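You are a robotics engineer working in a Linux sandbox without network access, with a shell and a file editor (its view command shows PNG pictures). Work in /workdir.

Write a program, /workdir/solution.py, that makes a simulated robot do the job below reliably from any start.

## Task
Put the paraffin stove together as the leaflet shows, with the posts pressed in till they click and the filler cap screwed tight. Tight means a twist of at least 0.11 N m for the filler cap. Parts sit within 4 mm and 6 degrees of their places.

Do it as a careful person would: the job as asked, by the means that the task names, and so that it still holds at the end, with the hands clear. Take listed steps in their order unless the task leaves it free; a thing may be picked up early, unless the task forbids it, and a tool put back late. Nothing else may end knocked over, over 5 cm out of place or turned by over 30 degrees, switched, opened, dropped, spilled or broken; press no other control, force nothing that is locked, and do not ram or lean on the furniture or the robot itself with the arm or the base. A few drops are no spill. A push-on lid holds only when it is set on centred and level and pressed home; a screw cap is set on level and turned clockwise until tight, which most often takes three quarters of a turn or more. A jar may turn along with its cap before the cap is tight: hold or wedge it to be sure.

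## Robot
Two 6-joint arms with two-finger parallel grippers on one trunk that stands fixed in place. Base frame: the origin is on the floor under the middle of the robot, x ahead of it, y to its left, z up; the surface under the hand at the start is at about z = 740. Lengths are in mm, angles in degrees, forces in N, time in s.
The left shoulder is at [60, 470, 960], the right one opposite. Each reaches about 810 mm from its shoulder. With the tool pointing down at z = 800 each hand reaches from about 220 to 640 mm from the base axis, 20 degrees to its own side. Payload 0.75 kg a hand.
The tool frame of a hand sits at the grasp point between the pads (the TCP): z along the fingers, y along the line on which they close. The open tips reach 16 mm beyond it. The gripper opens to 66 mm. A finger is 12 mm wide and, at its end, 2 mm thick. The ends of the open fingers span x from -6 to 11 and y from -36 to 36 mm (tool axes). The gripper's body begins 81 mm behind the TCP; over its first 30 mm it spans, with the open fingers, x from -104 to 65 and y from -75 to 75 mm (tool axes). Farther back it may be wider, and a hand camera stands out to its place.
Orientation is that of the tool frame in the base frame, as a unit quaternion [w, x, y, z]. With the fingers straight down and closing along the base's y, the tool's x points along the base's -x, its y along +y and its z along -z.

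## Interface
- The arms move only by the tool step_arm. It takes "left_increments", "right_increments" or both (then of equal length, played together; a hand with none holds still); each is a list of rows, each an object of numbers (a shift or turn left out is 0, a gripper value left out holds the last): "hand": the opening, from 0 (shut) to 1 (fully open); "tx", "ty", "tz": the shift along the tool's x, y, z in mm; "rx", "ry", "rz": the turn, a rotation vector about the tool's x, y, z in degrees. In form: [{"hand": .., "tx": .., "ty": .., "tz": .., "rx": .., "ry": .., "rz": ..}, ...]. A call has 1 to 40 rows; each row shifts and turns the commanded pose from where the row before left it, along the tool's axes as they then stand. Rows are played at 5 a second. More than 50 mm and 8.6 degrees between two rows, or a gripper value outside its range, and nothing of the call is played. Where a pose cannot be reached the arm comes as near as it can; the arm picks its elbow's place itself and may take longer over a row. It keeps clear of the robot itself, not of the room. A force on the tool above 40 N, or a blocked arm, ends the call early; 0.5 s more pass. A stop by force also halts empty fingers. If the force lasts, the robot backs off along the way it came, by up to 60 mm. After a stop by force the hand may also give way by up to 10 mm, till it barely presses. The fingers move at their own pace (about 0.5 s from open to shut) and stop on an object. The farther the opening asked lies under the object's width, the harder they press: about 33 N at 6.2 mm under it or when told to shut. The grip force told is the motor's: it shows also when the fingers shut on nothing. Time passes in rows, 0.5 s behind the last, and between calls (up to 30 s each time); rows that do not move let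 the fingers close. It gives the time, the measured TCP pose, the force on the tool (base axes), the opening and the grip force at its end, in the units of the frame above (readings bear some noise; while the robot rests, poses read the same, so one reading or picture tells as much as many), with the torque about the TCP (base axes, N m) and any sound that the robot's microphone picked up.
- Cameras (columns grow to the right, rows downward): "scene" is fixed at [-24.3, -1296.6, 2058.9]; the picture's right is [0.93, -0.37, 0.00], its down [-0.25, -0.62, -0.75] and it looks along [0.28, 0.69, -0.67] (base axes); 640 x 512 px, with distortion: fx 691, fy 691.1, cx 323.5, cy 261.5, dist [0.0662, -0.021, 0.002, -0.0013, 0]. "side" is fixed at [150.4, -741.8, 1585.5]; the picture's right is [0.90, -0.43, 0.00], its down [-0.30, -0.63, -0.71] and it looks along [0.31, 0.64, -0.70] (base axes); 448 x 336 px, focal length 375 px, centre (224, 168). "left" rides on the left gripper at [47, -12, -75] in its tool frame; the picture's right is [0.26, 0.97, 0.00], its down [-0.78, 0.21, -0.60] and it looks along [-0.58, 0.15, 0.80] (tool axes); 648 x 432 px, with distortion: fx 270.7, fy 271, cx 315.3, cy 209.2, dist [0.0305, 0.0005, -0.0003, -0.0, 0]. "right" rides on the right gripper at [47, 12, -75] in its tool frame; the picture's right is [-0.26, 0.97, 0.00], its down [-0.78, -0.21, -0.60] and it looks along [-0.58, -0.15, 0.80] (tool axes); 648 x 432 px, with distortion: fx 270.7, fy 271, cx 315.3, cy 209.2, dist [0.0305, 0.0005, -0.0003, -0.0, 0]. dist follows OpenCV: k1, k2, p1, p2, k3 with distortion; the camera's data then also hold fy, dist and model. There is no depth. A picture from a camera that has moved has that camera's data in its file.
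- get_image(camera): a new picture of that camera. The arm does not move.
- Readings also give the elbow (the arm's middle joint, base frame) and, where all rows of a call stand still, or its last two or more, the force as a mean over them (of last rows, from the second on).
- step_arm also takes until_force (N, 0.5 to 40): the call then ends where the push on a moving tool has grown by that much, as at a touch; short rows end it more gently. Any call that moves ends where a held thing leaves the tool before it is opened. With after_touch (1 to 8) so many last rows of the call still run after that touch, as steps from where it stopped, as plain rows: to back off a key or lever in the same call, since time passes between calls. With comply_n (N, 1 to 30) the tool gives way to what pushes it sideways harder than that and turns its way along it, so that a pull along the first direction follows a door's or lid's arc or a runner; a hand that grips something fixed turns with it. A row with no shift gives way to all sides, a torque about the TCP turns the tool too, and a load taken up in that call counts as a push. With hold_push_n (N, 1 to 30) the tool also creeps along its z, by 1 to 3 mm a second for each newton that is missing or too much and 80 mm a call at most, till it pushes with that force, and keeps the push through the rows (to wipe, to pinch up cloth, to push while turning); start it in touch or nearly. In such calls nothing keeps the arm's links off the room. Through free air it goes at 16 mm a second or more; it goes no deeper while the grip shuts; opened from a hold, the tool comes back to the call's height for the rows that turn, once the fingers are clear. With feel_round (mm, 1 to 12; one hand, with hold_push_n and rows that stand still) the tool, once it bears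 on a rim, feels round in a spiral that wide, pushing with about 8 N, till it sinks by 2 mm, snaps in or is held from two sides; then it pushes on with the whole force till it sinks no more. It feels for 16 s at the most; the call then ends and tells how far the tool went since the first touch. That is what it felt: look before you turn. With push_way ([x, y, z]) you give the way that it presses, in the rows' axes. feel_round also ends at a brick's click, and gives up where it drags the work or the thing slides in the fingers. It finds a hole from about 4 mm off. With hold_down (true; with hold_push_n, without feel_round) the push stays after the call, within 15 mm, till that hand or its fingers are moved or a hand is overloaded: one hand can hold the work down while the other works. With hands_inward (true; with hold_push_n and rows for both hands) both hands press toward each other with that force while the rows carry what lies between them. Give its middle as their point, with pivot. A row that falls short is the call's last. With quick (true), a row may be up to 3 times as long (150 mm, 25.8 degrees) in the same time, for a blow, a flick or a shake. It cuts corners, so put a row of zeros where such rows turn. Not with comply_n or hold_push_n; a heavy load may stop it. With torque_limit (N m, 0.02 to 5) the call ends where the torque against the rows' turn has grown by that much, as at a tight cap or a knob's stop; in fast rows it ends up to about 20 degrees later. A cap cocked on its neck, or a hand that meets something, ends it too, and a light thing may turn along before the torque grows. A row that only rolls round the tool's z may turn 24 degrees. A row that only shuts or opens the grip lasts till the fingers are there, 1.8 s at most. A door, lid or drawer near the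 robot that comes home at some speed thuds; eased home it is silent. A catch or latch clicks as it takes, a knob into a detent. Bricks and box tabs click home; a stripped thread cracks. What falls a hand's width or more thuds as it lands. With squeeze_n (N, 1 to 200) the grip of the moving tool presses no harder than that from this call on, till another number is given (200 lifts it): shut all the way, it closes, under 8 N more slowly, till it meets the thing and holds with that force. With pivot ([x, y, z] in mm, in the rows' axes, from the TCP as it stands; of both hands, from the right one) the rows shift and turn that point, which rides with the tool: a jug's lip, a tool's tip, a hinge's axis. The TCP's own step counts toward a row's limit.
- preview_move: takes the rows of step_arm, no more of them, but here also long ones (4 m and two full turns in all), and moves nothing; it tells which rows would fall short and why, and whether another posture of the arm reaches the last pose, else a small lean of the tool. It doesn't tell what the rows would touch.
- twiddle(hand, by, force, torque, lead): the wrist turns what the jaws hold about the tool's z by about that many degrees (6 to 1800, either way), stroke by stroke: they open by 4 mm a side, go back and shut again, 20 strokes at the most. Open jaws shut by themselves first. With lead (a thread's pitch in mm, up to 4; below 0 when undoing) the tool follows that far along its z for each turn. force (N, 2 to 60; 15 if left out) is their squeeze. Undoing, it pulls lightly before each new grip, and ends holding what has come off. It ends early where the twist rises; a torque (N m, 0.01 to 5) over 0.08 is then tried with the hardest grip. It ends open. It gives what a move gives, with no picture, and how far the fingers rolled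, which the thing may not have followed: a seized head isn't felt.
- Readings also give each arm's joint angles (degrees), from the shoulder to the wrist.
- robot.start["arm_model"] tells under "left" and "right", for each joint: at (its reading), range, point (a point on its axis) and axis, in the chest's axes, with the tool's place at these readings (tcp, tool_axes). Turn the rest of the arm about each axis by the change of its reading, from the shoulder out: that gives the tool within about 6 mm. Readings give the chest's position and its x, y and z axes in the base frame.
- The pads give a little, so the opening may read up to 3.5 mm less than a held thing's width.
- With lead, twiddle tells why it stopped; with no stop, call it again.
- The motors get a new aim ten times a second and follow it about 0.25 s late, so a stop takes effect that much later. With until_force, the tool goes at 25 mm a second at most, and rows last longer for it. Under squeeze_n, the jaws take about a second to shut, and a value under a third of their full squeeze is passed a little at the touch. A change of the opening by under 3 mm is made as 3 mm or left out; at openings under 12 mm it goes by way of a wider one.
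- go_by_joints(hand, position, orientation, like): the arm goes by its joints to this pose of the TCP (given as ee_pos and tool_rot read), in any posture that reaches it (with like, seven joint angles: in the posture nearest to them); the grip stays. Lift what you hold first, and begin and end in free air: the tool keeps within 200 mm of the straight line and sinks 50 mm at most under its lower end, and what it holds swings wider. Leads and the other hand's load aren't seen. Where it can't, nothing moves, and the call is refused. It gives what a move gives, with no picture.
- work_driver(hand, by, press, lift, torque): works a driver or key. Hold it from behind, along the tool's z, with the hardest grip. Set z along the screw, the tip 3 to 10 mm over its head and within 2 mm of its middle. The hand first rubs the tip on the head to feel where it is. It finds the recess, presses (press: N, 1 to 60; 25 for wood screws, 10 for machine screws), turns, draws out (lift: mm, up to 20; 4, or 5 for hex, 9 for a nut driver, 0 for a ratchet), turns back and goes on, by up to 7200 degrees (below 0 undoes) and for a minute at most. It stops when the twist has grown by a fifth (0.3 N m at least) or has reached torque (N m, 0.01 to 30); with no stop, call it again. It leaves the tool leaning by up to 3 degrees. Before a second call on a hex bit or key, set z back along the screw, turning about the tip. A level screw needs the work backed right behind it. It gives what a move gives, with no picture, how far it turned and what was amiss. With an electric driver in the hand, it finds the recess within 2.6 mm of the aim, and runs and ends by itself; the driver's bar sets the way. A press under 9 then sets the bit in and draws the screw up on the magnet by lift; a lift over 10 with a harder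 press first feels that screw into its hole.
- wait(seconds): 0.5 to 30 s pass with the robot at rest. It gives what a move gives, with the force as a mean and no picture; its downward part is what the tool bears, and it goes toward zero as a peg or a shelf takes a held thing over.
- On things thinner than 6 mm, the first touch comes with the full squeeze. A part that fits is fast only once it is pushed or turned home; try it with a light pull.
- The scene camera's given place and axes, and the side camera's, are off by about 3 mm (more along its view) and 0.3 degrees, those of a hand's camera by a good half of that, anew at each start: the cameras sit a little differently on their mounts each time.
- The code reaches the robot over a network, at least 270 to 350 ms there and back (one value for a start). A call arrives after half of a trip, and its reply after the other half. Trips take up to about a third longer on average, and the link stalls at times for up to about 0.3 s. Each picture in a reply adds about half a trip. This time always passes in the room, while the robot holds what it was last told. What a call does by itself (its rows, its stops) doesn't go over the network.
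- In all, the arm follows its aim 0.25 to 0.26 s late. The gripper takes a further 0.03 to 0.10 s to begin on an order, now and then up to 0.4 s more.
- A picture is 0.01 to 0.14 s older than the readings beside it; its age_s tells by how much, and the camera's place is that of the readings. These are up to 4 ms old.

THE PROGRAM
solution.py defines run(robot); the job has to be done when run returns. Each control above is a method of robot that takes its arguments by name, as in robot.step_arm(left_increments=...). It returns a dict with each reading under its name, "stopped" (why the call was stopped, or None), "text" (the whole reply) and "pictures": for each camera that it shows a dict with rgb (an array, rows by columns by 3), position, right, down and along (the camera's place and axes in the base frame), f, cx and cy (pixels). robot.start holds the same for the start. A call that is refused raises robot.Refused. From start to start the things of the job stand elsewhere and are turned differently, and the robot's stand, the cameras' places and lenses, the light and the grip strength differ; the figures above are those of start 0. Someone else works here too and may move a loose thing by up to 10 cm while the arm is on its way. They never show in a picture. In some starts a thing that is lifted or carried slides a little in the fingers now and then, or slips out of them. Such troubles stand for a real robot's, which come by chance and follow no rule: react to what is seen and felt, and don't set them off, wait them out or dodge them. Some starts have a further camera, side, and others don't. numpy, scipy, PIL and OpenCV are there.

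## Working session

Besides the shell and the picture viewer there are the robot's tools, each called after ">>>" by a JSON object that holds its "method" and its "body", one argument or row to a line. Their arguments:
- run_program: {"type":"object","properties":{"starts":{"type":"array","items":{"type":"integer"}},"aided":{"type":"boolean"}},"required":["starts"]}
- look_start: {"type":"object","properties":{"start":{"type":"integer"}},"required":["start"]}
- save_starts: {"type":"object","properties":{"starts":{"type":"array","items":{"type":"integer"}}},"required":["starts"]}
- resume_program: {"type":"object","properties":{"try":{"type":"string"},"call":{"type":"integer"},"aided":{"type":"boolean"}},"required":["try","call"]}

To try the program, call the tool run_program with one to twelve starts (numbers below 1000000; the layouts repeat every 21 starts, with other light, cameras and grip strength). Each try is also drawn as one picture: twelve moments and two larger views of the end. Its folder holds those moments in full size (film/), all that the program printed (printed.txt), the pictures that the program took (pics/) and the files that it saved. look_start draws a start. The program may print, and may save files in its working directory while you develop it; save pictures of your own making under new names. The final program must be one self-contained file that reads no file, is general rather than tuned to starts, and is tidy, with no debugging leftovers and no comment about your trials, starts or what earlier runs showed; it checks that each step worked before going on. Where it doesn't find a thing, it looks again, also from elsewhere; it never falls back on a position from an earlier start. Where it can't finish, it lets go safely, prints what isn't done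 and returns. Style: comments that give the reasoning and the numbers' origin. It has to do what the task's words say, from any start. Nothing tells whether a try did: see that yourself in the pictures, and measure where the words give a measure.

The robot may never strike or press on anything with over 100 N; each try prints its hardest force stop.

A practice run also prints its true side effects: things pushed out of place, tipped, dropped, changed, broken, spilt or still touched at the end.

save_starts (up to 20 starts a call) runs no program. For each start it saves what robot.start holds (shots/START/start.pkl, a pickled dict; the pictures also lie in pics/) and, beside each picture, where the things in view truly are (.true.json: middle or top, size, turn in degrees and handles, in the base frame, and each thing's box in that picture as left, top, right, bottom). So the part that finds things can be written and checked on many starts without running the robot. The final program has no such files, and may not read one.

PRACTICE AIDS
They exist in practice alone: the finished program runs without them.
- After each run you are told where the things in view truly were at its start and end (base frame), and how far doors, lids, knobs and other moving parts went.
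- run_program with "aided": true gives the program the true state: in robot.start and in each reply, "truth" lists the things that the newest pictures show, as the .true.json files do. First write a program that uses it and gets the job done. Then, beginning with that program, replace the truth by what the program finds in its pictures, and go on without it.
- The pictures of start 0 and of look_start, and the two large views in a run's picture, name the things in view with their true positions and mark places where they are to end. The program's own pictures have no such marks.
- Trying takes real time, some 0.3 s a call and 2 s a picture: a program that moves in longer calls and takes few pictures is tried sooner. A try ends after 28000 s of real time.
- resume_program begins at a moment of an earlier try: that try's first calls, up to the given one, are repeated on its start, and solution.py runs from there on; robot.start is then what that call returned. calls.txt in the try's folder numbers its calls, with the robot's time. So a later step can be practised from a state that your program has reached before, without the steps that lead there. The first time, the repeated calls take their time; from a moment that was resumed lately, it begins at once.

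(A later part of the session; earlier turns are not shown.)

```bash
cd /workdir; ls; wc -l src/*.py; cat build.py; cat harness.py; cat ed.py
```

```text
__pycache__
build.py
dev.py
e1.py
e2.py
e3.py
ed.py
final.py
harness.py
kin.py
ld.py
lg.py
lib_true.py
mont.py
ov.py
pics
plot.py
rep.sh
runs
shots
solution.py
src
src_037
start0
stove.py
t1.py
t10.py
t11.py
t12.py
t13.py
t14.py
t15.py
t16.py
t17.py
t18.py
t19.py
t2.py
t20.py
t21.py
t22.py
t23.py
t24.py
t25.py
t26.py
t27.py
t28.py
t29.py
t3.py
t30.py
t31.py
t32.py
t33.py
t34.py
t35.py
t36.py
t37.py
t38.py
t39.py
t4.py
t40.py
t41.py
t42.py
t43.py
t44.py
t45.py
t5.py
t6.py
t7.py
t8.py
t9.py
v
vis0.py
  163 src/a_geo.py
   56 src/b_parts.py
   83 src/c_belief.py
  281 src/d_arm.py
  273 src/e_vision.py
  177 src/f_bench.py
  403 src/g_hands.py
  173 src/h_steps.py
 1609 total
import glob,re
s='\n\n'.join(open(f).read().rstrip('\n')+'\n' for f in sorted(glob.glob('/workdir/src/*.py')))
open('/workdir/stove.py','w').write(s)
t=''.join(l for l in s.splitlines(True) if not l.rstrip().endswith('# dev') and not l.lstrip().startswith('log('))
t=re.sub(r'\n\n\n(    +)',r'\n\n\1',t)
open('/workdir/final.py','w').write(t)
# dev only: logs calls and fits
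import pickle,time,os,traceback,numpy as np
import stove as S
np.set_printoptions(precision=2,suppress=True,linewidth=200)
class Proxy:
    def __init__(s,robot):
        s._r=robot; s.start=robot.start; s.Refused=robot.Refused; s.log=[('start',{},s.strip(robot.start))]; s.npic=0; s.fits=[]; s.t=0; s.truth=robot.start.get('truth')
    def strip(s,r):
        r=dict(r)
        if r.get('pictures'): r['pictures']={k:{a:b for a,b in v.items() if a!='rgb'} for k,v in r['pictures'].items()}
        return r
    def __getattr__(s,n):
        f=getattr(s._r,n)
        def call(**kw):
            r=f(**kw); s.log.append((n,kw,s.strip(r))); s.t=r.get('t',s.t)
            if n=='get_image': s.npic+=1; s.truth=r.get('truth',s.truth)
            extra=[l for l in r['text'].split('\n') if l and not any(l.startswith(k) for k in ('t:','left_','right_','chest','left joints','right joints'))] if n!='get_image' else []
            if r.get('stopped') or extra: print(f'  [{len(s.log)-1}] !!',n,r['stopped'],extra)
            return r
        return call
def hook(px):
    m0=S.match; ph0=S.Bench.photo
    def photo(self,arm):
        LAST[:]=[self]; v=ph0(self,arm); v.n=px.npic; v.call=len(px.log)-1; return v
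    S.Bench.photo=photo
    c0=S.Bench.compare
    def compare(self,view,thing,guess=None):
        sc,cnt,l=c0(self,view,thing,guess); C=S.inv(view.pose())
        px.fits.append(dict(n=view.n,call=view.call,arm=view.arm.name,name=thing.name,shape=thing.shape,pose=C@thing.pose(),prior=l[1],change=l[2],info=l[3],score=sc,count=cnt,others=[(o.shape,C@o.pose()) for o in self.known([thing])],free=np.packbits(view.free>0),cam=view.pose(),guess=guess))
        return sc,cnt,l
    S.Bench.compare=compare
LAST=[]
def dump():
    if LAST: save(LAST[-1],'end')
def go(robot,f):
    px=Proxy(robot); hook(px); t=time.time()
    try: f(px)
    except S.Trouble as e: print('TROUBLE',e); dump()
    except Exception: traceback.print_exc(); dump()
    finally:
        pickle.dump(dict(log=px.log,fits=px.fits),open('log.pkl','wb')); print('real %.0fs cpu %.0fs calls %d'%(time.time()-t,time.process_time(),len(px.log)))

class P(pickle.Pickler):
    def persistent_id(s,o): return 'robot' if isinstance(o,Proxy) else None
def save(B,name):
    B.calls=getattr(B,'calls0',0)+len(B.robot.log)-1
    with open(f'state_{name}.pkl','wb') as f: P(f).dump(B)
    print(f'== saved {name} at call {B.calls} t={B.robot.t}')
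def load(robot,run,name):
    import glob
    class U(pickle.Unpickler):
        def persistent_load(s,i): return robot
    B=U(open(sorted(glob.glob(f'/workdir/runs/{run}*'))[0]+f'/state_{name}.pkl','rb')).load(); B.calls0=B.calls
    return B
def resume(robot,run,name):
    B=load(robot,run,name); L,R=B.left,B.right
    if not hasattr(B.tank,'lost'):
        for t in B.things+[B.table]: t.lost=t.parent is None and t is not B.table
        B.wicks.period=B.posts.period=180
        L.pair=R.pair=L,R
        for a in (L,R): a.read(robot.start); a.anchored=False; a.least_opening=0
    return B
def whole(robot,B=None,first=0,last=99):
    B=B or S.Assembly(robot)
    for t in B.things:
        if not hasattr(t,'marks'): t.marks=[]
    for k,(name,step) in enumerate(B.steps()):
        if k<first or k>last: continue
        step(); save(B,'s%d'%k)
    B.persist(B.clear_hands)
def sub(f,a,b,n=1):
    f='/workdir/src/'+[x for x in __import__('os').listdir('/workdir/src') if x.startswith(f) and x.endswith('.py')][0]
    s=open(f).read(); assert s.count(a)==n,(f,a,s.count(a)); open(f,'w').write(s.replace(a,b))
```

```bash
cd /workdir; cat src/a_geo.py src/b_parts.py
```

```text
from typing import NamedTuple

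import cv2
import numpy as np
from numpy.linalg import inv, norm
from scipy.spatial import cKDTree
from scipy.spatial.transform import Rotation


class Trouble(Exception):
    """A step did not work out."""


# ---------------------------------------------------------------- poses (4x4; mm, degrees)

def shift(x=0.0, y=0.0, z=0.0):
    pose = np.eye(4)
    pose[:3, 3] = x, y, z
    return pose


def turn(axis, angle):
    c, s = np.cos(np.radians(angle)), np.sin(np.radians(angle))
    i, j = {'x': (1, 2), 'y': (2, 0), 'z': (0, 1)}[axis]
    pose = np.eye(4)
    pose[i, i], pose[i, j], pose[j, i], pose[j, j] = c, -s, s, c
    return pose


def to_pose(six):
    """The pose of a shift and a rotation vector."""
    pose = shift(*six[:3])
    pose[:3, :3] = cv2.Rodrigues(np.radians(six[3:]))[0]
    return pose


def to_six(pose):
    return np.r_[pose[:3, 3], Rotation.from_matrix(pose[:3, :3]).as_rotvec(degrees=True)]


def apply(pose, points):
    return np.asarray(points, float) @ pose[:3, :3].T + pose[:3, 3]


def polar(radius, angle, z=0.0):
    return np.array([radius * np.cos(np.radians(angle)), radius * np.sin(np.radians(angle)), z])


def bearing(vector):
    return np.degrees(np.arctan2(vector[1], vector[0]))


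def wrap(angle, period=360.0):
    return (angle + period / 2) % period - period / 2


def tilt(pose):
    return np.degrees(np.arccos(np.clip(pose[2, 2], -1, 1)))


def pointing(place, heading, lean=0.0, roll=0.0):
    """A tool pose: fingers down, then leant so that their tips swing toward the heading."""
    return shift(*place) @ turn('z', heading) @ turn('y', 180 - lean) @ turn('z', roll)


# ---------------------------------------------------------------- shapes

TABLE, GREEN, BLACK, BRASS, RED, WHITE, WOOD, SHINY, RIM, MESH = range(10)


class Shape:
    """A body made of turned pieces (material, axis, profile of radius and height) and of
    upright boxes (material, pose of the middle, half sizes)."""

    def __init__(self, lathes=(), boxes=()):
        self.lathes, self.boxes = list(lathes), list(boxes)
        # Flat rings get a trace of slope, so that one formula serves for every cone.
        self.cones = np.array([(axis[0], axis[1], r0, z0, r1, z1 if z1 != z0 else z0 + 0.01, material)
                               for material, axis, profile in self.lathes
                               for (r0, z0), (r1, z1) in zip(profile, profile[1:])]).reshape(-1, 7)
        self.rings = np.array(sorted({(axis[0], axis[1], r, z) for _, axis, profile in self.lathes
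                                      for r, z in profile if r > 0})).reshape(-1, 4)
        corners = [apply(pose, np.multiply(half, (a, b, c))) for _, pose, half in self.boxes
                   for a in (-1, 1) for b in (-1, 1) for c in (-1, 1)]
        spans = np.array([(np.hypot(x, y) + r, z) for x, y, r, z in self.rings]
                         + [(np.hypot(x, y), z) for x, y, z in corners])
        self.radius, self.top = spans.max(0)
        self.middle = np.array([0, 0, (self.top + spans[:, 1].min()) / 2])
        self.bound = np.hypot(spans[:, 0], spans[:, 1] - self.middle[2]).max()

    def core(self):
        """A plainer shape to search for: a rack's block, or else what is round about the axis."""
        block = [piece for piece in self.boxes if piece[0] == WOOD]
        return Shape(boxes=block) if block else Shape(piece for piece in self.lathes if norm(piece[1][:2]) == 0)

    def points(self):
        """Points on the rims."""
        return np.array([polar(r, angle, z) + (x, y, 0) for x, y, r, z in self.rings
                         for angle in np.linspace(0, 360, 4 + int(r / 4), endpoint=False)])

    def gap(self, points):
        """How far each point keeps from the body, taken as solid down to the ground."""
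        x, y, r, z = self.rings.T
        beside = [np.hypot(points[:, :1] - x, points[:, 1:2] - y) - r]
        above = [points[:, 2:] - z]
        for _, pose, half in self.boxes:
            outside = np.abs(apply(inv(pose), points)) - half
            beside.append(outside[:, :2].max(1, keepdims=True))
            above.append(points[:, 2:] - pose[2, 3] - half[2])
        return np.maximum(np.hstack(beside), np.hstack(above)).min(1)

    def cast(self, eye, rays):
        """How far each unit ray from the eye goes till it meets the body, and what it meets."""
        depth, material = np.full(len(rays), np.inf), np.zeros(len(rays), int)
        near = norm(np.cross(rays, self.middle - eye), axis=1) < self.bound
        rays, hits, kinds = rays[near], [], []
        x, y, r0, z0, r1, z1, cone_material = self.cones.T
        slope = (r1 - r0) / (z1 - z0)
        ex, ey, er = eye[0] - x, eye[1] - y, r0 + slope * (eye[2] - z0)
        dx, dy, dz = rays.T[:, :, None]
        a = dx ** 2 + dy ** 2 - (slope * dz) ** 2
        b = dx * ex + dy * ey - slope * dz * er
        with np.errstate(invalid='ignore', divide='ignore'):
            root = np.sqrt(b * b - a * (ex ** 2 + ey ** 2 - er ** 2))
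            for t in ((-b - root) / a, (-b + root) / a):
                z = eye[2] + t * dz
                hits.append(np.where((t > 0) & ((z - z0) * (z - z1) <= 0), t, np.inf))
                kinds += list(cone_material)
            for box_material, pose, half in self.boxes:
                start, way = apply(inv(pose), eye), rays @ pose[:3, :3]
                t = np.stack([(half - start) / way, (np.negative(half) - start) / way])
                enter, leave = t.min(0).max(1), t.max(0).min(1)
                hits.append(np.where((enter > 0) & (enter < leave), enter, np.inf)[:, None])
                kinds.append(box_material)
        hits = np.hstack(hits)
        depth[near], material[near] = hits.min(1), np.array(kinds)[hits.argmin(1)]
        return depth, np.where(np.isfinite(depth), material, TABLE)

    def outline(self, eye, step):
        """Points, about a step apart, and their tangents on all lines that may show as edges."""
        points, tangents, lines = [], [], []
        for x, y, r, z in self.rings:
            angle = np.linspace(0, 2 * np.pi, int(np.clip(2 * np.pi * r / step, 12, 110)), endpoint=False)
            c, s = np.cos(angle), np.sin(angle)
            points.append(np.c_[x + r * c, y + r * s, z + 0 * c])
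            tangents.append(np.c_[-s, c, 0 * c])
        for x, y, r0, z0, r1, z1, _ in self.cones:
            toward = eye[:2] - (x, y)
            cosine = (r0 + (r1 - r0) / (z1 - z0) * (eye[2] - z0)) / max(norm(toward), 1e-6)
            if abs(cosine) < 1 and abs(z1 - z0) > 3:
                for side in (-1, 1):
                    angle = bearing(toward) + side * np.degrees(np.arccos(cosine))
                    lines.append((polar(r0, angle, z0) + (x, y, 0), polar(r1, angle, z1) + (x, y, 0)))
        for _, pose, half in self.boxes:
            for axis in range(3):
                for a, b in ((1, 1), (1, -1), (-1, 1), (-1, -1)):
                    lines.append([apply(pose, np.roll((end, a, b), axis) * half) for end in (-1, 1)])
        for start, end in lines:
            length = norm(end - start)
            count = max(1, int(length / step))
            points.append(start + (np.arange(count)[:, None] + 0.5) / count * (end - start))
            tangents.append(np.tile((end - start) / length, (count, 1)))
        return np.vstack(points), np.vstack(tangents)
# The parts, measured in hand-camera pictures. Each has its origin under its middle; the tank's x
# points away from the filler neck, at the far socket.
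AXIS = (0, 0)
TUBES = [polar(38, 22.5 + 45 * k, 101) for k in range(8)]
SOCKETS = [polar(98, 120 * k, 73) for k in range(3)]
NECK = polar(95.3, 180, 70)
DECK = 92.0


def sleeve_shape(outer):
    """Perforated sheet between two beads."""
    wall = outer - 1.2
    return Shape([(MESH, AXIS, [(outer - 2, 80), (outer - 2, 0), (outer, 0), (outer, 2), (wall, 3), (wall, 77), (outer, 78), (outer, 80)]),
                  (RIM, AXIS, [(outer, 80), (outer - 2, 80)])])


def mouth_pieces(top, rim, outer, inner, foot):
    return [(SHINY, top, [(outer, foot), (outer, top[2])]), (rim, top, [(outer, top[2]), (inner, top[2])]),
            (BLACK, top, [(inner, top[2]), (0, top[2] - 1)])]


def wick_pieces(axis=AXIS, foot=0.0):
    return [(SHINY, axis, [(0, foot), (4, foot), (4, foot + 80)]),
            (WHITE, axis, [(4, foot + 80), (4, foot + 114), (0, foot + 114)])]


def post_pieces(axis=AXIS, foot=0.0):
    return [(SHINY, axis, [(0, foot), (5, foot), (5, foot + 122), (3.3, foot + 122), (3.3, foot + 133), (0, foot + 136)])]


TANK = Shape(
    [(GREEN, AXIS, [(119.5, 0), (119.5, 44), (116.7, 50.3), (112.7, 54.7), (50, 56), (50, 88.5)]),
     (BLACK, AXIS, [(50, 88.5), (70.6, 88.5), (70.6, 98.5), (68.7, 99.4), (67.3, 96), (67.3, DECK), (27, DECK),
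                    (22.2, 101.4), (0, 101.4)])]
    + mouth_pieces(NECK, BRASS, 13.1, 10.5, 55)
    + [piece for tube in TUBES for piece in mouth_pieces(tube, BRASS, 6.55, 0, DECK)[:2]]
    + [piece for socket in SOCKETS for piece in mouth_pieces(socket, RIM, 9, 5.3, 55)])
CAP = Shape([(RED, AXIS, [(0, 0), (16.4, 0), (16.4, 17), (0, 17)])])
WICK = Shape(wick_pieces())
POST = Shape(post_pieces())
NARROW, WIDE = sleeve_shape(29), sleeve_shape(48)
JACKET = Shape([(GREEN, AXIS, [(64, 0), (66, 0), (66, 80), (64, 80), (64, 0)])])
SPREADER = Shape([(BLACK, AXIS, [(0, 0), (25, 0), (25, 6), (30.5, 6), (30.5, 9.5), (7, 9.5)]),
                  (SHINY, AXIS, [(7, 9.5), (7, 24)]), (BRASS, AXIS, [(7, 24), (0, 24)])])
PLATE = Shape([(GREEN, AXIS, [(68.5, 3), (68.5, 0), (116.5, 0), (116.5, 17), (113.5, 17), (113.5, 3), (68.5, 3)])]
              + [(SHINY, polar(98, 120 * k), [(4, 3.1), (0, 3.1)]) for k in range(3)])
SUPPORT = Shape([(BLACK, AXIS, [(83.5, 0), (91.7, 0), (91.7, 8), (83.5, 8), (83.5, 0)])],
                [(BLACK, turn('z', 45 + 90 * k) @ shift(r, 0, z), half) for k in range(4)
                 for r, z, half in ((62, 25, (29, 3, 7)), (87.5, 13, (4.5, 5, 5)))])
WICK_RACK, POST_RACK = (36.5, 72, 20.5), (30, 46, 19)
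WICK_HOLES = [np.array([x, y, 6.0]) for x in (-18, 18) for y in (-51, -17, 17, 51)]
POST_HOLES = [np.array([0, y, 6.0]) for y in (-32, 0, 32)]


def rack_shape(half, pieces, holes):
    return Shape([piece for hole in holes for piece in pieces(hole, hole[2])], [(WOOD, shift(z=half[2]), half)])
```

```bash
cd /workdir; cat src/c_belief.py src/d_arm.py
```

```text
# ---------------------------------------------------------------- what is known, and how well

class Belief:
    """One Gaussian over the errors of both arms and the poses of all things."""

    def __init__(self):
        self.x, self.cov = np.zeros(0), np.zeros((0, 0))

    def add(self, sigmas):
        index = len(self.x) + np.arange(len(sigmas))
        self.x, self.cov = np.r_[self.x, np.zeros(len(sigmas))], np.pad(self.cov, (0, len(sigmas)))
        self.fade(index, sigmas)
        return index

    def fade(self, index, sigmas, keep=0.0):
        """Forget these entries, wholly or all but a share, in favour of zero with that spread."""
        self.x[index] *= keep
        self.cov[index] *= keep
        self.cov[:, index] *= keep
        self.loosen(index, np.multiply(sigmas, np.sqrt(1 - keep ** 2)))

    def loosen(self, index, sigmas):
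        self.cov[index, index] += np.square(sigmas)

    def linearise(self, pose_of, index):
        """A pose that depends on these entries, its derivatives, and its covariance."""
        pose = pose_of(self.x)
        back, slopes = inv(pose), np.zeros((6, len(self.x)))
        for i in index:
            x = self.x.copy()
            x[i] += 1e-3
            step = back @ pose_of(x)
            slopes[:, i] = np.r_[step[:3, 3], np.degrees([step[2, 1], step[0, 2], step[1, 0]])] * 1e3
        return pose, slopes, slopes @ self.cov @ slopes.T

    def learn(self, slopes, prior, change, information):
        """Take in that a linearised pose was found changed by so much."""
        gain = self.cov @ slopes.T @ inv(prior)
        self.x += gain @ change
        self.cov -= gain @ (prior - inv(inv(prior) + information)) @ gain.T
        self.cov = (self.cov + self.cov.T) / 2


class Thing:
    """A body at parent * frame * (small unknown pose) * local; the parent is a thing or an arm.
    Its marks are things that sit on it, and tell its place where they hide it."""

    def __init__(self, belief, name, shape=None, period=0):
        self.belief, self.name, self.shape, self.period = belief, name, shape, period
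        self.index = belief.add(np.zeros(6))
        self.parent = self.frame = self.local = None
        self.lost, self.marks = True, []

    def put(self, parent, frame, sigmas, local=np.eye(4)):
        self.parent, self.frame, self.local, self.lost = parent, frame, local, False
        self.belief.fade(self.index, sigmas)

    def with_marks(self):
        """One shape for the thing and its marks."""
        lathes = [(material, apply(mark.frame, (*axis[:2], 0)), np.add(profile, (0, mark.frame[2, 3])))
                  for mark in self.marks for material, axis, profile in mark.shape.lathes]
        return Shape(self.shape.lathes + lathes, self.shape.boxes)

    def is_known(self):
        return not self.lost and (not isinstance(self.parent, Thing) or self.parent.is_known())

    def relative(self, x=None):
        return self.frame @ to_pose((self.belief.x if x is None else x)[self.index]) @ self.local

    def pose(self, x=None):
        return self.parent.pose(x) @ self.relative(x) if self.parent else self.relative(x)

    def depends(self):
        return set(self.index) | (self.parent.depends() if self.parent else set())


class Seat(NamedTuple):
    """A place for a part, which rides with the thing that it is on."""
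    parent: Thing
    frame: np.ndarray

    def pose(self):
        return self.parent.pose() @ self.frame
# ---------------------------------------------------------------- the arms

# Upper arm, forearm and hand, from robot.start["arm_model"]. Joint vectors here are: azimuth, upper
# arm from the vertical, elbow, forearm roll, wrist pitch, wrist roll.
LINKS = np.array([305.85, 300.0, 199.7])
OPEN = 66.0
# The joint readings are off by some degrees, the links and the shoulder by some millimetres.
ARM_SIGMAS = np.r_[[2.0] * 3, [3.0] * 3, [2.0] * 3, [1.5] * 3]
MOUNT_SIGMAS = np.r_[[1.5] * 3, [0.3] * 3]
# What these leave unexplained; it changes as the arm moves on.
SLACK_SIGMAS = np.r_[[0.7] * 3, [0.15] * 3]
# Degrees that each joint gives for a N m, measured by pressing.
COMPLIANCE = np.array([0, 0.17, 0.155, 1.5, 0.4, 1.5])


def joint_frames(q, links=LINKS):
    """The frames at shoulder, elbow, wrist and tool, from the shoulder's place."""
    shoulder = turn('z', q[0]) @ turn('y', q[1])
    elbow = shoulder @ shift(z=links[0]) @ turn('y', q[2])
    wrist = elbow @ shift(z=links[1]) @ turn('z', q[3]) @ turn('y', q[4])
    return shoulder, elbow, wrist, wrist @ turn('z', q[5]) @ shift(z=links[2])


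def joints_for(tool, links=LINKS):
    upper, fore, hand = links
    wrist = apply(tool, (0, 0, -hand))
    span = min(norm(wrist), upper + fore - 1e-3)
    slant = np.degrees(np.arctan2(norm(wrist[:2]), wrist[2]))
    first = slant - np.degrees(np.arccos((upper ** 2 + span ** 2 - fore ** 2) / (2 * upper * span)))
    second = slant + np.degrees(np.arccos((fore ** 2 + span ** 2 - upper ** 2) / (2 * fore * span)))
    rest = (turn('z', bearing(wrist)) @ turn('y', second)).T @ tool
    return np.r_[bearing(wrist), first, second - first, Rotation.from_matrix(rest[:3, :3]).as_euler('ZYZ', degrees=True)]


def lattice(low, high, step):
    axes = [np.linspace(a, b, 2 + int((b - a) / step)) for a, b in zip(low, high)]
    return np.stack(np.meshgrid(*axes), -1).reshape(-1, 3)


def finger_points(opening):
    """Measured in pictures: a finger widens from 12 to 48 mm and thickens from 3 to 24 mm."""
    x, y, z = lattice((-1, 0, -55), (1, 1, 16.5), 7).T
    x, y, z = np.r_[x, 0 * x], np.r_[y, y], np.r_[z, z]
    half = np.c_[x * np.interp(z, (-55, 16.5), (24, 6)), opening / 2 + y * np.interp(z, (-55, -10, 16.5), (24, 12.5, 3)), z]
    return np.vstack([half, half * (1, -1, 1)])


def body_points(side):
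    """The fingers' rail, the camera, the motor and the wrist."""
    return np.vstack([lattice((-24, -75, -100), (24, 75, -70), 16),
                      lattice((36, -12.7 * side - 13, -95), (65, -12.7 * side + 13, -66), 11),
                      lattice((-104, -28, -135), (-30, 28, -95), 20), lattice((-32, -32, -240), (32, 32, -100), 33)])


def camera_mount(side):
    """The hand camera's pose in the tool frame: it looks at a point 10 mm behind the TCP."""
    place = np.array([47.3, -12.7 * side, -75.0])
    along = ((0, 0, -10) - place) / norm((0, 0, -10) - place)
    right = np.array([along[1], -along[0], 0]) / norm(along[:2])
    mount = shift(*place)
    mount[:3, :3] = np.c_[right, np.cross(along, right), along]
    return mount


class Arm:
    """Moves one hand to true poses, by making up for the reading's errors and the joints' friction."""

    def __init__(self, robot, belief, name):
        self.robot, self.belief, self.name = robot, belief, name
        self.side = 1 if name == 'left' else -1
        self.base = shift(*np.add(robot.start['chest position'], (60, 470 * self.side, 0)))
        self.mount, self.body = camera_mount(self.side), body_points(self.side)
        self.held, self.least_opening, self.pair, self.tree = None, 0.0, (), (None, None)
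        self.errors, self.mount_errors = belief.add(ARM_SIGMAS), belief.add(MOUNT_SIGMAS)
        self.slack = belief.add(SLACK_SIGMAS)
        self.reading_bias, self.pictures = np.zeros(6), 0
        self.drag, self.way = np.zeros((2, 6)), np.zeros(6)
        self.q, self.heard = None, ''
        self.read(robot.start)
        self.command, self.anchored = self.q, False

    # -- where it is

    def read(self, reply):
        w, x, y, z = reply[self.name + '_tool_rot']
        self.reading = shift(*reply[self.name + '_ee_pos'])
        self.reading[:3, :3] = Rotation.from_quat([x, y, z, w]).as_matrix()
        self.opening, self.posture = reply[self.name + '_opening'], reply[self.name + '_joint angles']
        self.heard += str(reply.get('heard') or '') + ' '
        self.force = np.array(reply[self.name + '_ft_force'])
        self.torque = np.array(reply[self.name + '_wrist_torque'])
        q = joints_for(inv(self.base) @ self.reading @ to_pose(self.reading_bias))
        if self.q is not None:
            # Some 60 degrees of joint motion make the slack a new one.
            self.belief.fade(self.slack, SLACK_SIGMAS, np.exp(-norm(q - self.q) / 60))
        self.q = q

    def read_camera(self, camera):
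        """A picture's camera pose is the finer reading; the other one is trimmed to agree with it."""
        tool = camera @ inv(self.mount)
        self.pictures += 1
        self.reading_bias += (to_six(inv(self.reading) @ tool) - self.reading_bias) / min(self.pictures, 15)
        self.q = joints_for(inv(self.base) @ tool)

    def pose(self, x=None, q=None):
        x = self.belief.x if x is None else x
        errors = x[self.errors]
        tool = joint_frames((self.q if q is None else q) + errors[:6], LINKS + errors[6:9])[-1]
        return self.base @ shift(*errors[9:]) @ tool @ to_pose(x[self.slack])

    def has_clicked(self):
        """Whether a push fit has snapped home, and not popped out since."""
        return max(self.heard.rfind('snap'), self.heard.rfind('click')) > self.heard.rfind('pop')

    def depends(self):
        return set(self.errors) | set(self.slack)

    def solve(self, pose):
        """The joint readings at which the tool truly has this pose."""
        errors = self.belief.x[self.errors]
        tool = inv(self.base @ shift(*errors[9:])) @ pose @ inv(to_pose(self.belief.x[self.slack]))
        return joints_for(tool, LINKS + errors[6:9]) - errors[:6]

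    def can_reach(self, pose, bend=22):
        """The elbow has to stay bent and the wrist too, or friction cannot be made up for."""
        q = self.solve(pose)
        return q[1] < 76 and q[2] > bend and abs(q[3]) < 100 and 10 < q[4] < 120 and abs(q[5]) < 160

    def outside(self):
        """A search tree of points on the hand and along the forearm."""
        if self.tree[0] is not self.q:
            _, elbow, wrist, _ = (self.base @ frame for frame in joint_frames(self.q))
            forearm = apply(elbow, lattice((-35, -35, 0), (35, 35, LINKS[1]), 40))
            hand = apply(self.pose(), np.vstack([self.body, finger_points(self.opening)]))
            self.tree = self.q, cKDTree(np.vstack([forearm, hand]))
        return self.tree[1]

    def heading(self, place):
        return bearing(np.subtract(place[:2], self.base[:2, 3]))

    # -- moving

    def lag(self, q, way):
        """How far the joints rest from their command after moving this way (-1, 0 or 1 each): sag
        and friction, both growing with the levers (m) of the arm's weight; fitted to free moves."""
        shoulder, elbow, wrist, tool = joint_frames(q)
        at_elbow, at_wrist, at_tool = (frame[:3, 3] @ polar(1e-3, q[0]) for frame in (elbow, wrist, tool))
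        hand = np.cross(tool[:3, 3] - wrist[:3, 3], (0, 0, -1e-3))
        upper = 0.35 * at_elbow + 0.5 * at_wrist + 0.15 * at_tool
        sag = np.array([0, 0.05 + 3.36 * upper, 1.57 * (0.7 * at_wrist + 0.3 * at_tool - at_elbow),
                        4.6 * hand @ elbow[:3, 2], 1.1 * hand @ wrist[:3, 1], 0])
        friction = np.array([0.11, 0.47 + 1.78 * upper, 0.4, 0.12, 0.2, 0.19])
        return sag - way * friction + self.drag[0] + way * self.drag[1]

    def call(self, control, **arguments):
        try:
            reply = control(**arguments)
        except self.robot.Refused as refusal:
            self.anchored = False
            raise Trouble(f'a move of the {self.name} arm was refused: {refusal}')
        self.read(reply)
        if reply['stopped'] or (self.held and self.opening < self.least_opening):
            # Both arms now hold where they are, by commands that can only be guessed.
            for arm in self.pair:
                arm.read(reply)
                arm.command, arm.way, arm.anchored = arm.q - arm.lag(arm.q, 0), np.zeros(6), False
            raise Trouble(reply['stopped'] or f'the {self.held.name} slipped out')

    def jump(self, pose):
        """Go by the joints. As this command is absolute, the rows after it start from a known pose."""
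        q = self.solve(pose)
        command = q - self.lag(q, 0)
        aim = self.base @ joint_frames(command)[-1]
        x, y, z, w = Rotation.from_matrix(aim[:3, :3]).as_quat()
        self.command, self.way, self.anchored = command, np.zeros(6), True
        self.call(self.robot.go_by_joints, hand=self.name, position=list(aim[:3, 3]), orientation=[w, x, y, z], like=self.posture)

    def send(self, commands, widths=(), **options):
        """Play commanded joint vectors, one a row, with the openings (mm) of the first rows."""
        rows, before = [], joint_frames(self.command)[-1]
        for q, width in zip(commands, list(widths) + [None] * len(commands)):
            after = joint_frames(q)[-1]
            step = to_six(inv(before) @ after)
            count = int(np.ceil(max(norm(step[:3]) / 48, norm(step[3:]) / 8.4, 1e-9)))
            stations = [before @ to_pose(step * k / count) for k in range(count + 1)]
            for a, b in zip(stations, stations[1:]):
                rows.append(dict(zip(('tx', 'ty', 'tz', 'rx', 'ry', 'rz'), map(float, to_six(inv(a) @ b)))))
                if width is not None:
                    rows[-1]['hand'] = float(np.clip(width / OPEN, 0, 1))
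            before = after
        for first in range(0, len(rows), 40):
            self.call(self.robot.step_arm, **{self.name + '_increments': rows[first:first + 40]}, **options)
        self.command = commands[-1]

    def follow(self, path, width=None):
        """Lead the joints along a path. Each command runs ahead by the friction; the last one takes
        that lead back, since a joint creeps on as long as it is left under tension."""
        commands, before, way = [], self.q, np.zeros(6)
        pace = np.clip(np.abs(np.subtract(path, self.q)).max(0) / 0.05, 0, 1)
        for q in path:
            way = np.where(np.abs(q - before) > 1e-4, np.sign(q - before) * pace, way)
            commands.append(q - self.lag(q, way))
            before = q
        commands += [commands[-1]] * 2 + [path[-1] - self.lag(path[-1], 0)]
        self.way = np.zeros(6)
        self.send(commands, [width])
        miss = np.clip(self.q - path[-1], -0.8, 0.8)
        self.drag += 0.15 * miss, 0.08 * miss * way

    def route(self, poses, speed):
        """Joint vectors through these poses at up to so many mm a row, in arcs about the shoulder,
        easing in at the start and out at the end."""
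        def unroll(pose):
            heading = self.heading(pose[:3, 3])
            return heading, turn('z', -heading) @ inv(self.base) @ pose

        stops = [unroll(pose) for pose in [self.pose()] + list(poses)]
        legs = [(b[0] - a[0], to_six(inv(a[1]) @ b[1])) for a, b in zip(stops, stops[1:])]
        # A degree counts as 10 mm at the shoulder and as 5 mm at the tool.
        marks = np.cumsum([0] + [max(np.hypot(10 * swing, norm(step[:3])), 5 * norm(step[3:]), 1e-6) for swing, step in legs])
        count = int(np.ceil(1.5 * marks[-1] / speed))
        share = np.arange(1, count + 1) / count
        path = []
        for mark in marks[-1] * share ** 2 * (3 - 2 * share):
            leg = min(np.searchsorted(marks, mark), len(legs)) - 1
            part = (mark - marks[leg]) / (marks[leg + 1] - marks[leg])
            (heading, start), (swing, step) = stops[leg], legs[leg]
            path.append(self.solve(self.base @ turn('z', heading + part * swing) @ start @ to_pose(part * step)))
        return path

    def move(self, *poses, speed=36, width=None):
        self.follow(self.route(poses, speed), width)

    def settle(self, pose, within):
        """If the last move missed its pose, aim again, past it by a share of the misses."""
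        aim = pose
        for _ in range(3):
            miss = self.pose()[:3, 3] - pose[:3, 3]
            log('miss', miss, self.q - self.solve(aim), self.drag[:, 1:3].ravel())
            if norm(miss) < within:
                return
            aim = shift(*-miss / 2) @ aim
            self.move(aim)

    def sideways(self, point, aside):
        """The change of azimuth and wrist that moves a point of the hand or its load aside."""
        pose = self.pose()
        wrist = apply(pose, (0, 0, -LINKS[2]))
        frame = shift(*wrist) @ turn('z', self.heading(wrist))
        out, across = np.dot(aside, frame[:2, :2])
        change = self.solve(frame @ turn('y', -np.degrees(out / (wrist[2] - point[2]))) @ inv(frame) @ pose) - self.q
        change[0] += np.degrees(across / norm(point[:2] - self.base[:2, 3]))
        return change

    def sink(self, down, sideways=0):
        """Carry the command on downward by so much. Joints that keep their direction keep their
        friction and follow closely. So shoulder and elbow only sink, and any way aside is left to
        the azimuth and the wrist, which turn back easily."""
        rate = self.solve(shift(z=-1) @ self.pose()) - self.q
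        change = down * rate + sideways
        way = np.where(np.abs(change) > (0.025, 9, 9, 0.08, 0.08, 0.1), np.sign(change), self.way)
        way[1:3] = np.clip(rate[1:3] / 0.015, -1, 1)
        start = self.command + self.lag(self.q, self.way) - self.lag(self.q, way)
        self.way, rows = way, 2 + int(down / 5)
        self.send([start + change * k / rows for k in range(1, rows + 1)])

    def press(self, force, point, sideways=0):
        """Bear harder by so many newtons on a point. To sink on would tip the hand over, so each joint
        is given just the lead that makes its share of a plumb force."""
        local = apply(inv(self.pose()), point)
        levers = [(apply(self.pose(q=self.q + step), local)[2] - point[2]) / np.radians(1000) for step in np.eye(6)]
        change = -force * np.multiply(levers, COMPLIANCE) + sideways
        self.send([self.command + change / 2, self.command + change])

    def relax(self, width=None):
        """Take all tension out of the joints, and only then move the fingers."""
        self.way = np.zeros(6)
        self.send([self.q - self.lag(self.q, 0)] * 2, [None, width])

    def grip(self, width, **options):
        self.send([self.command], [width], **options)
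```

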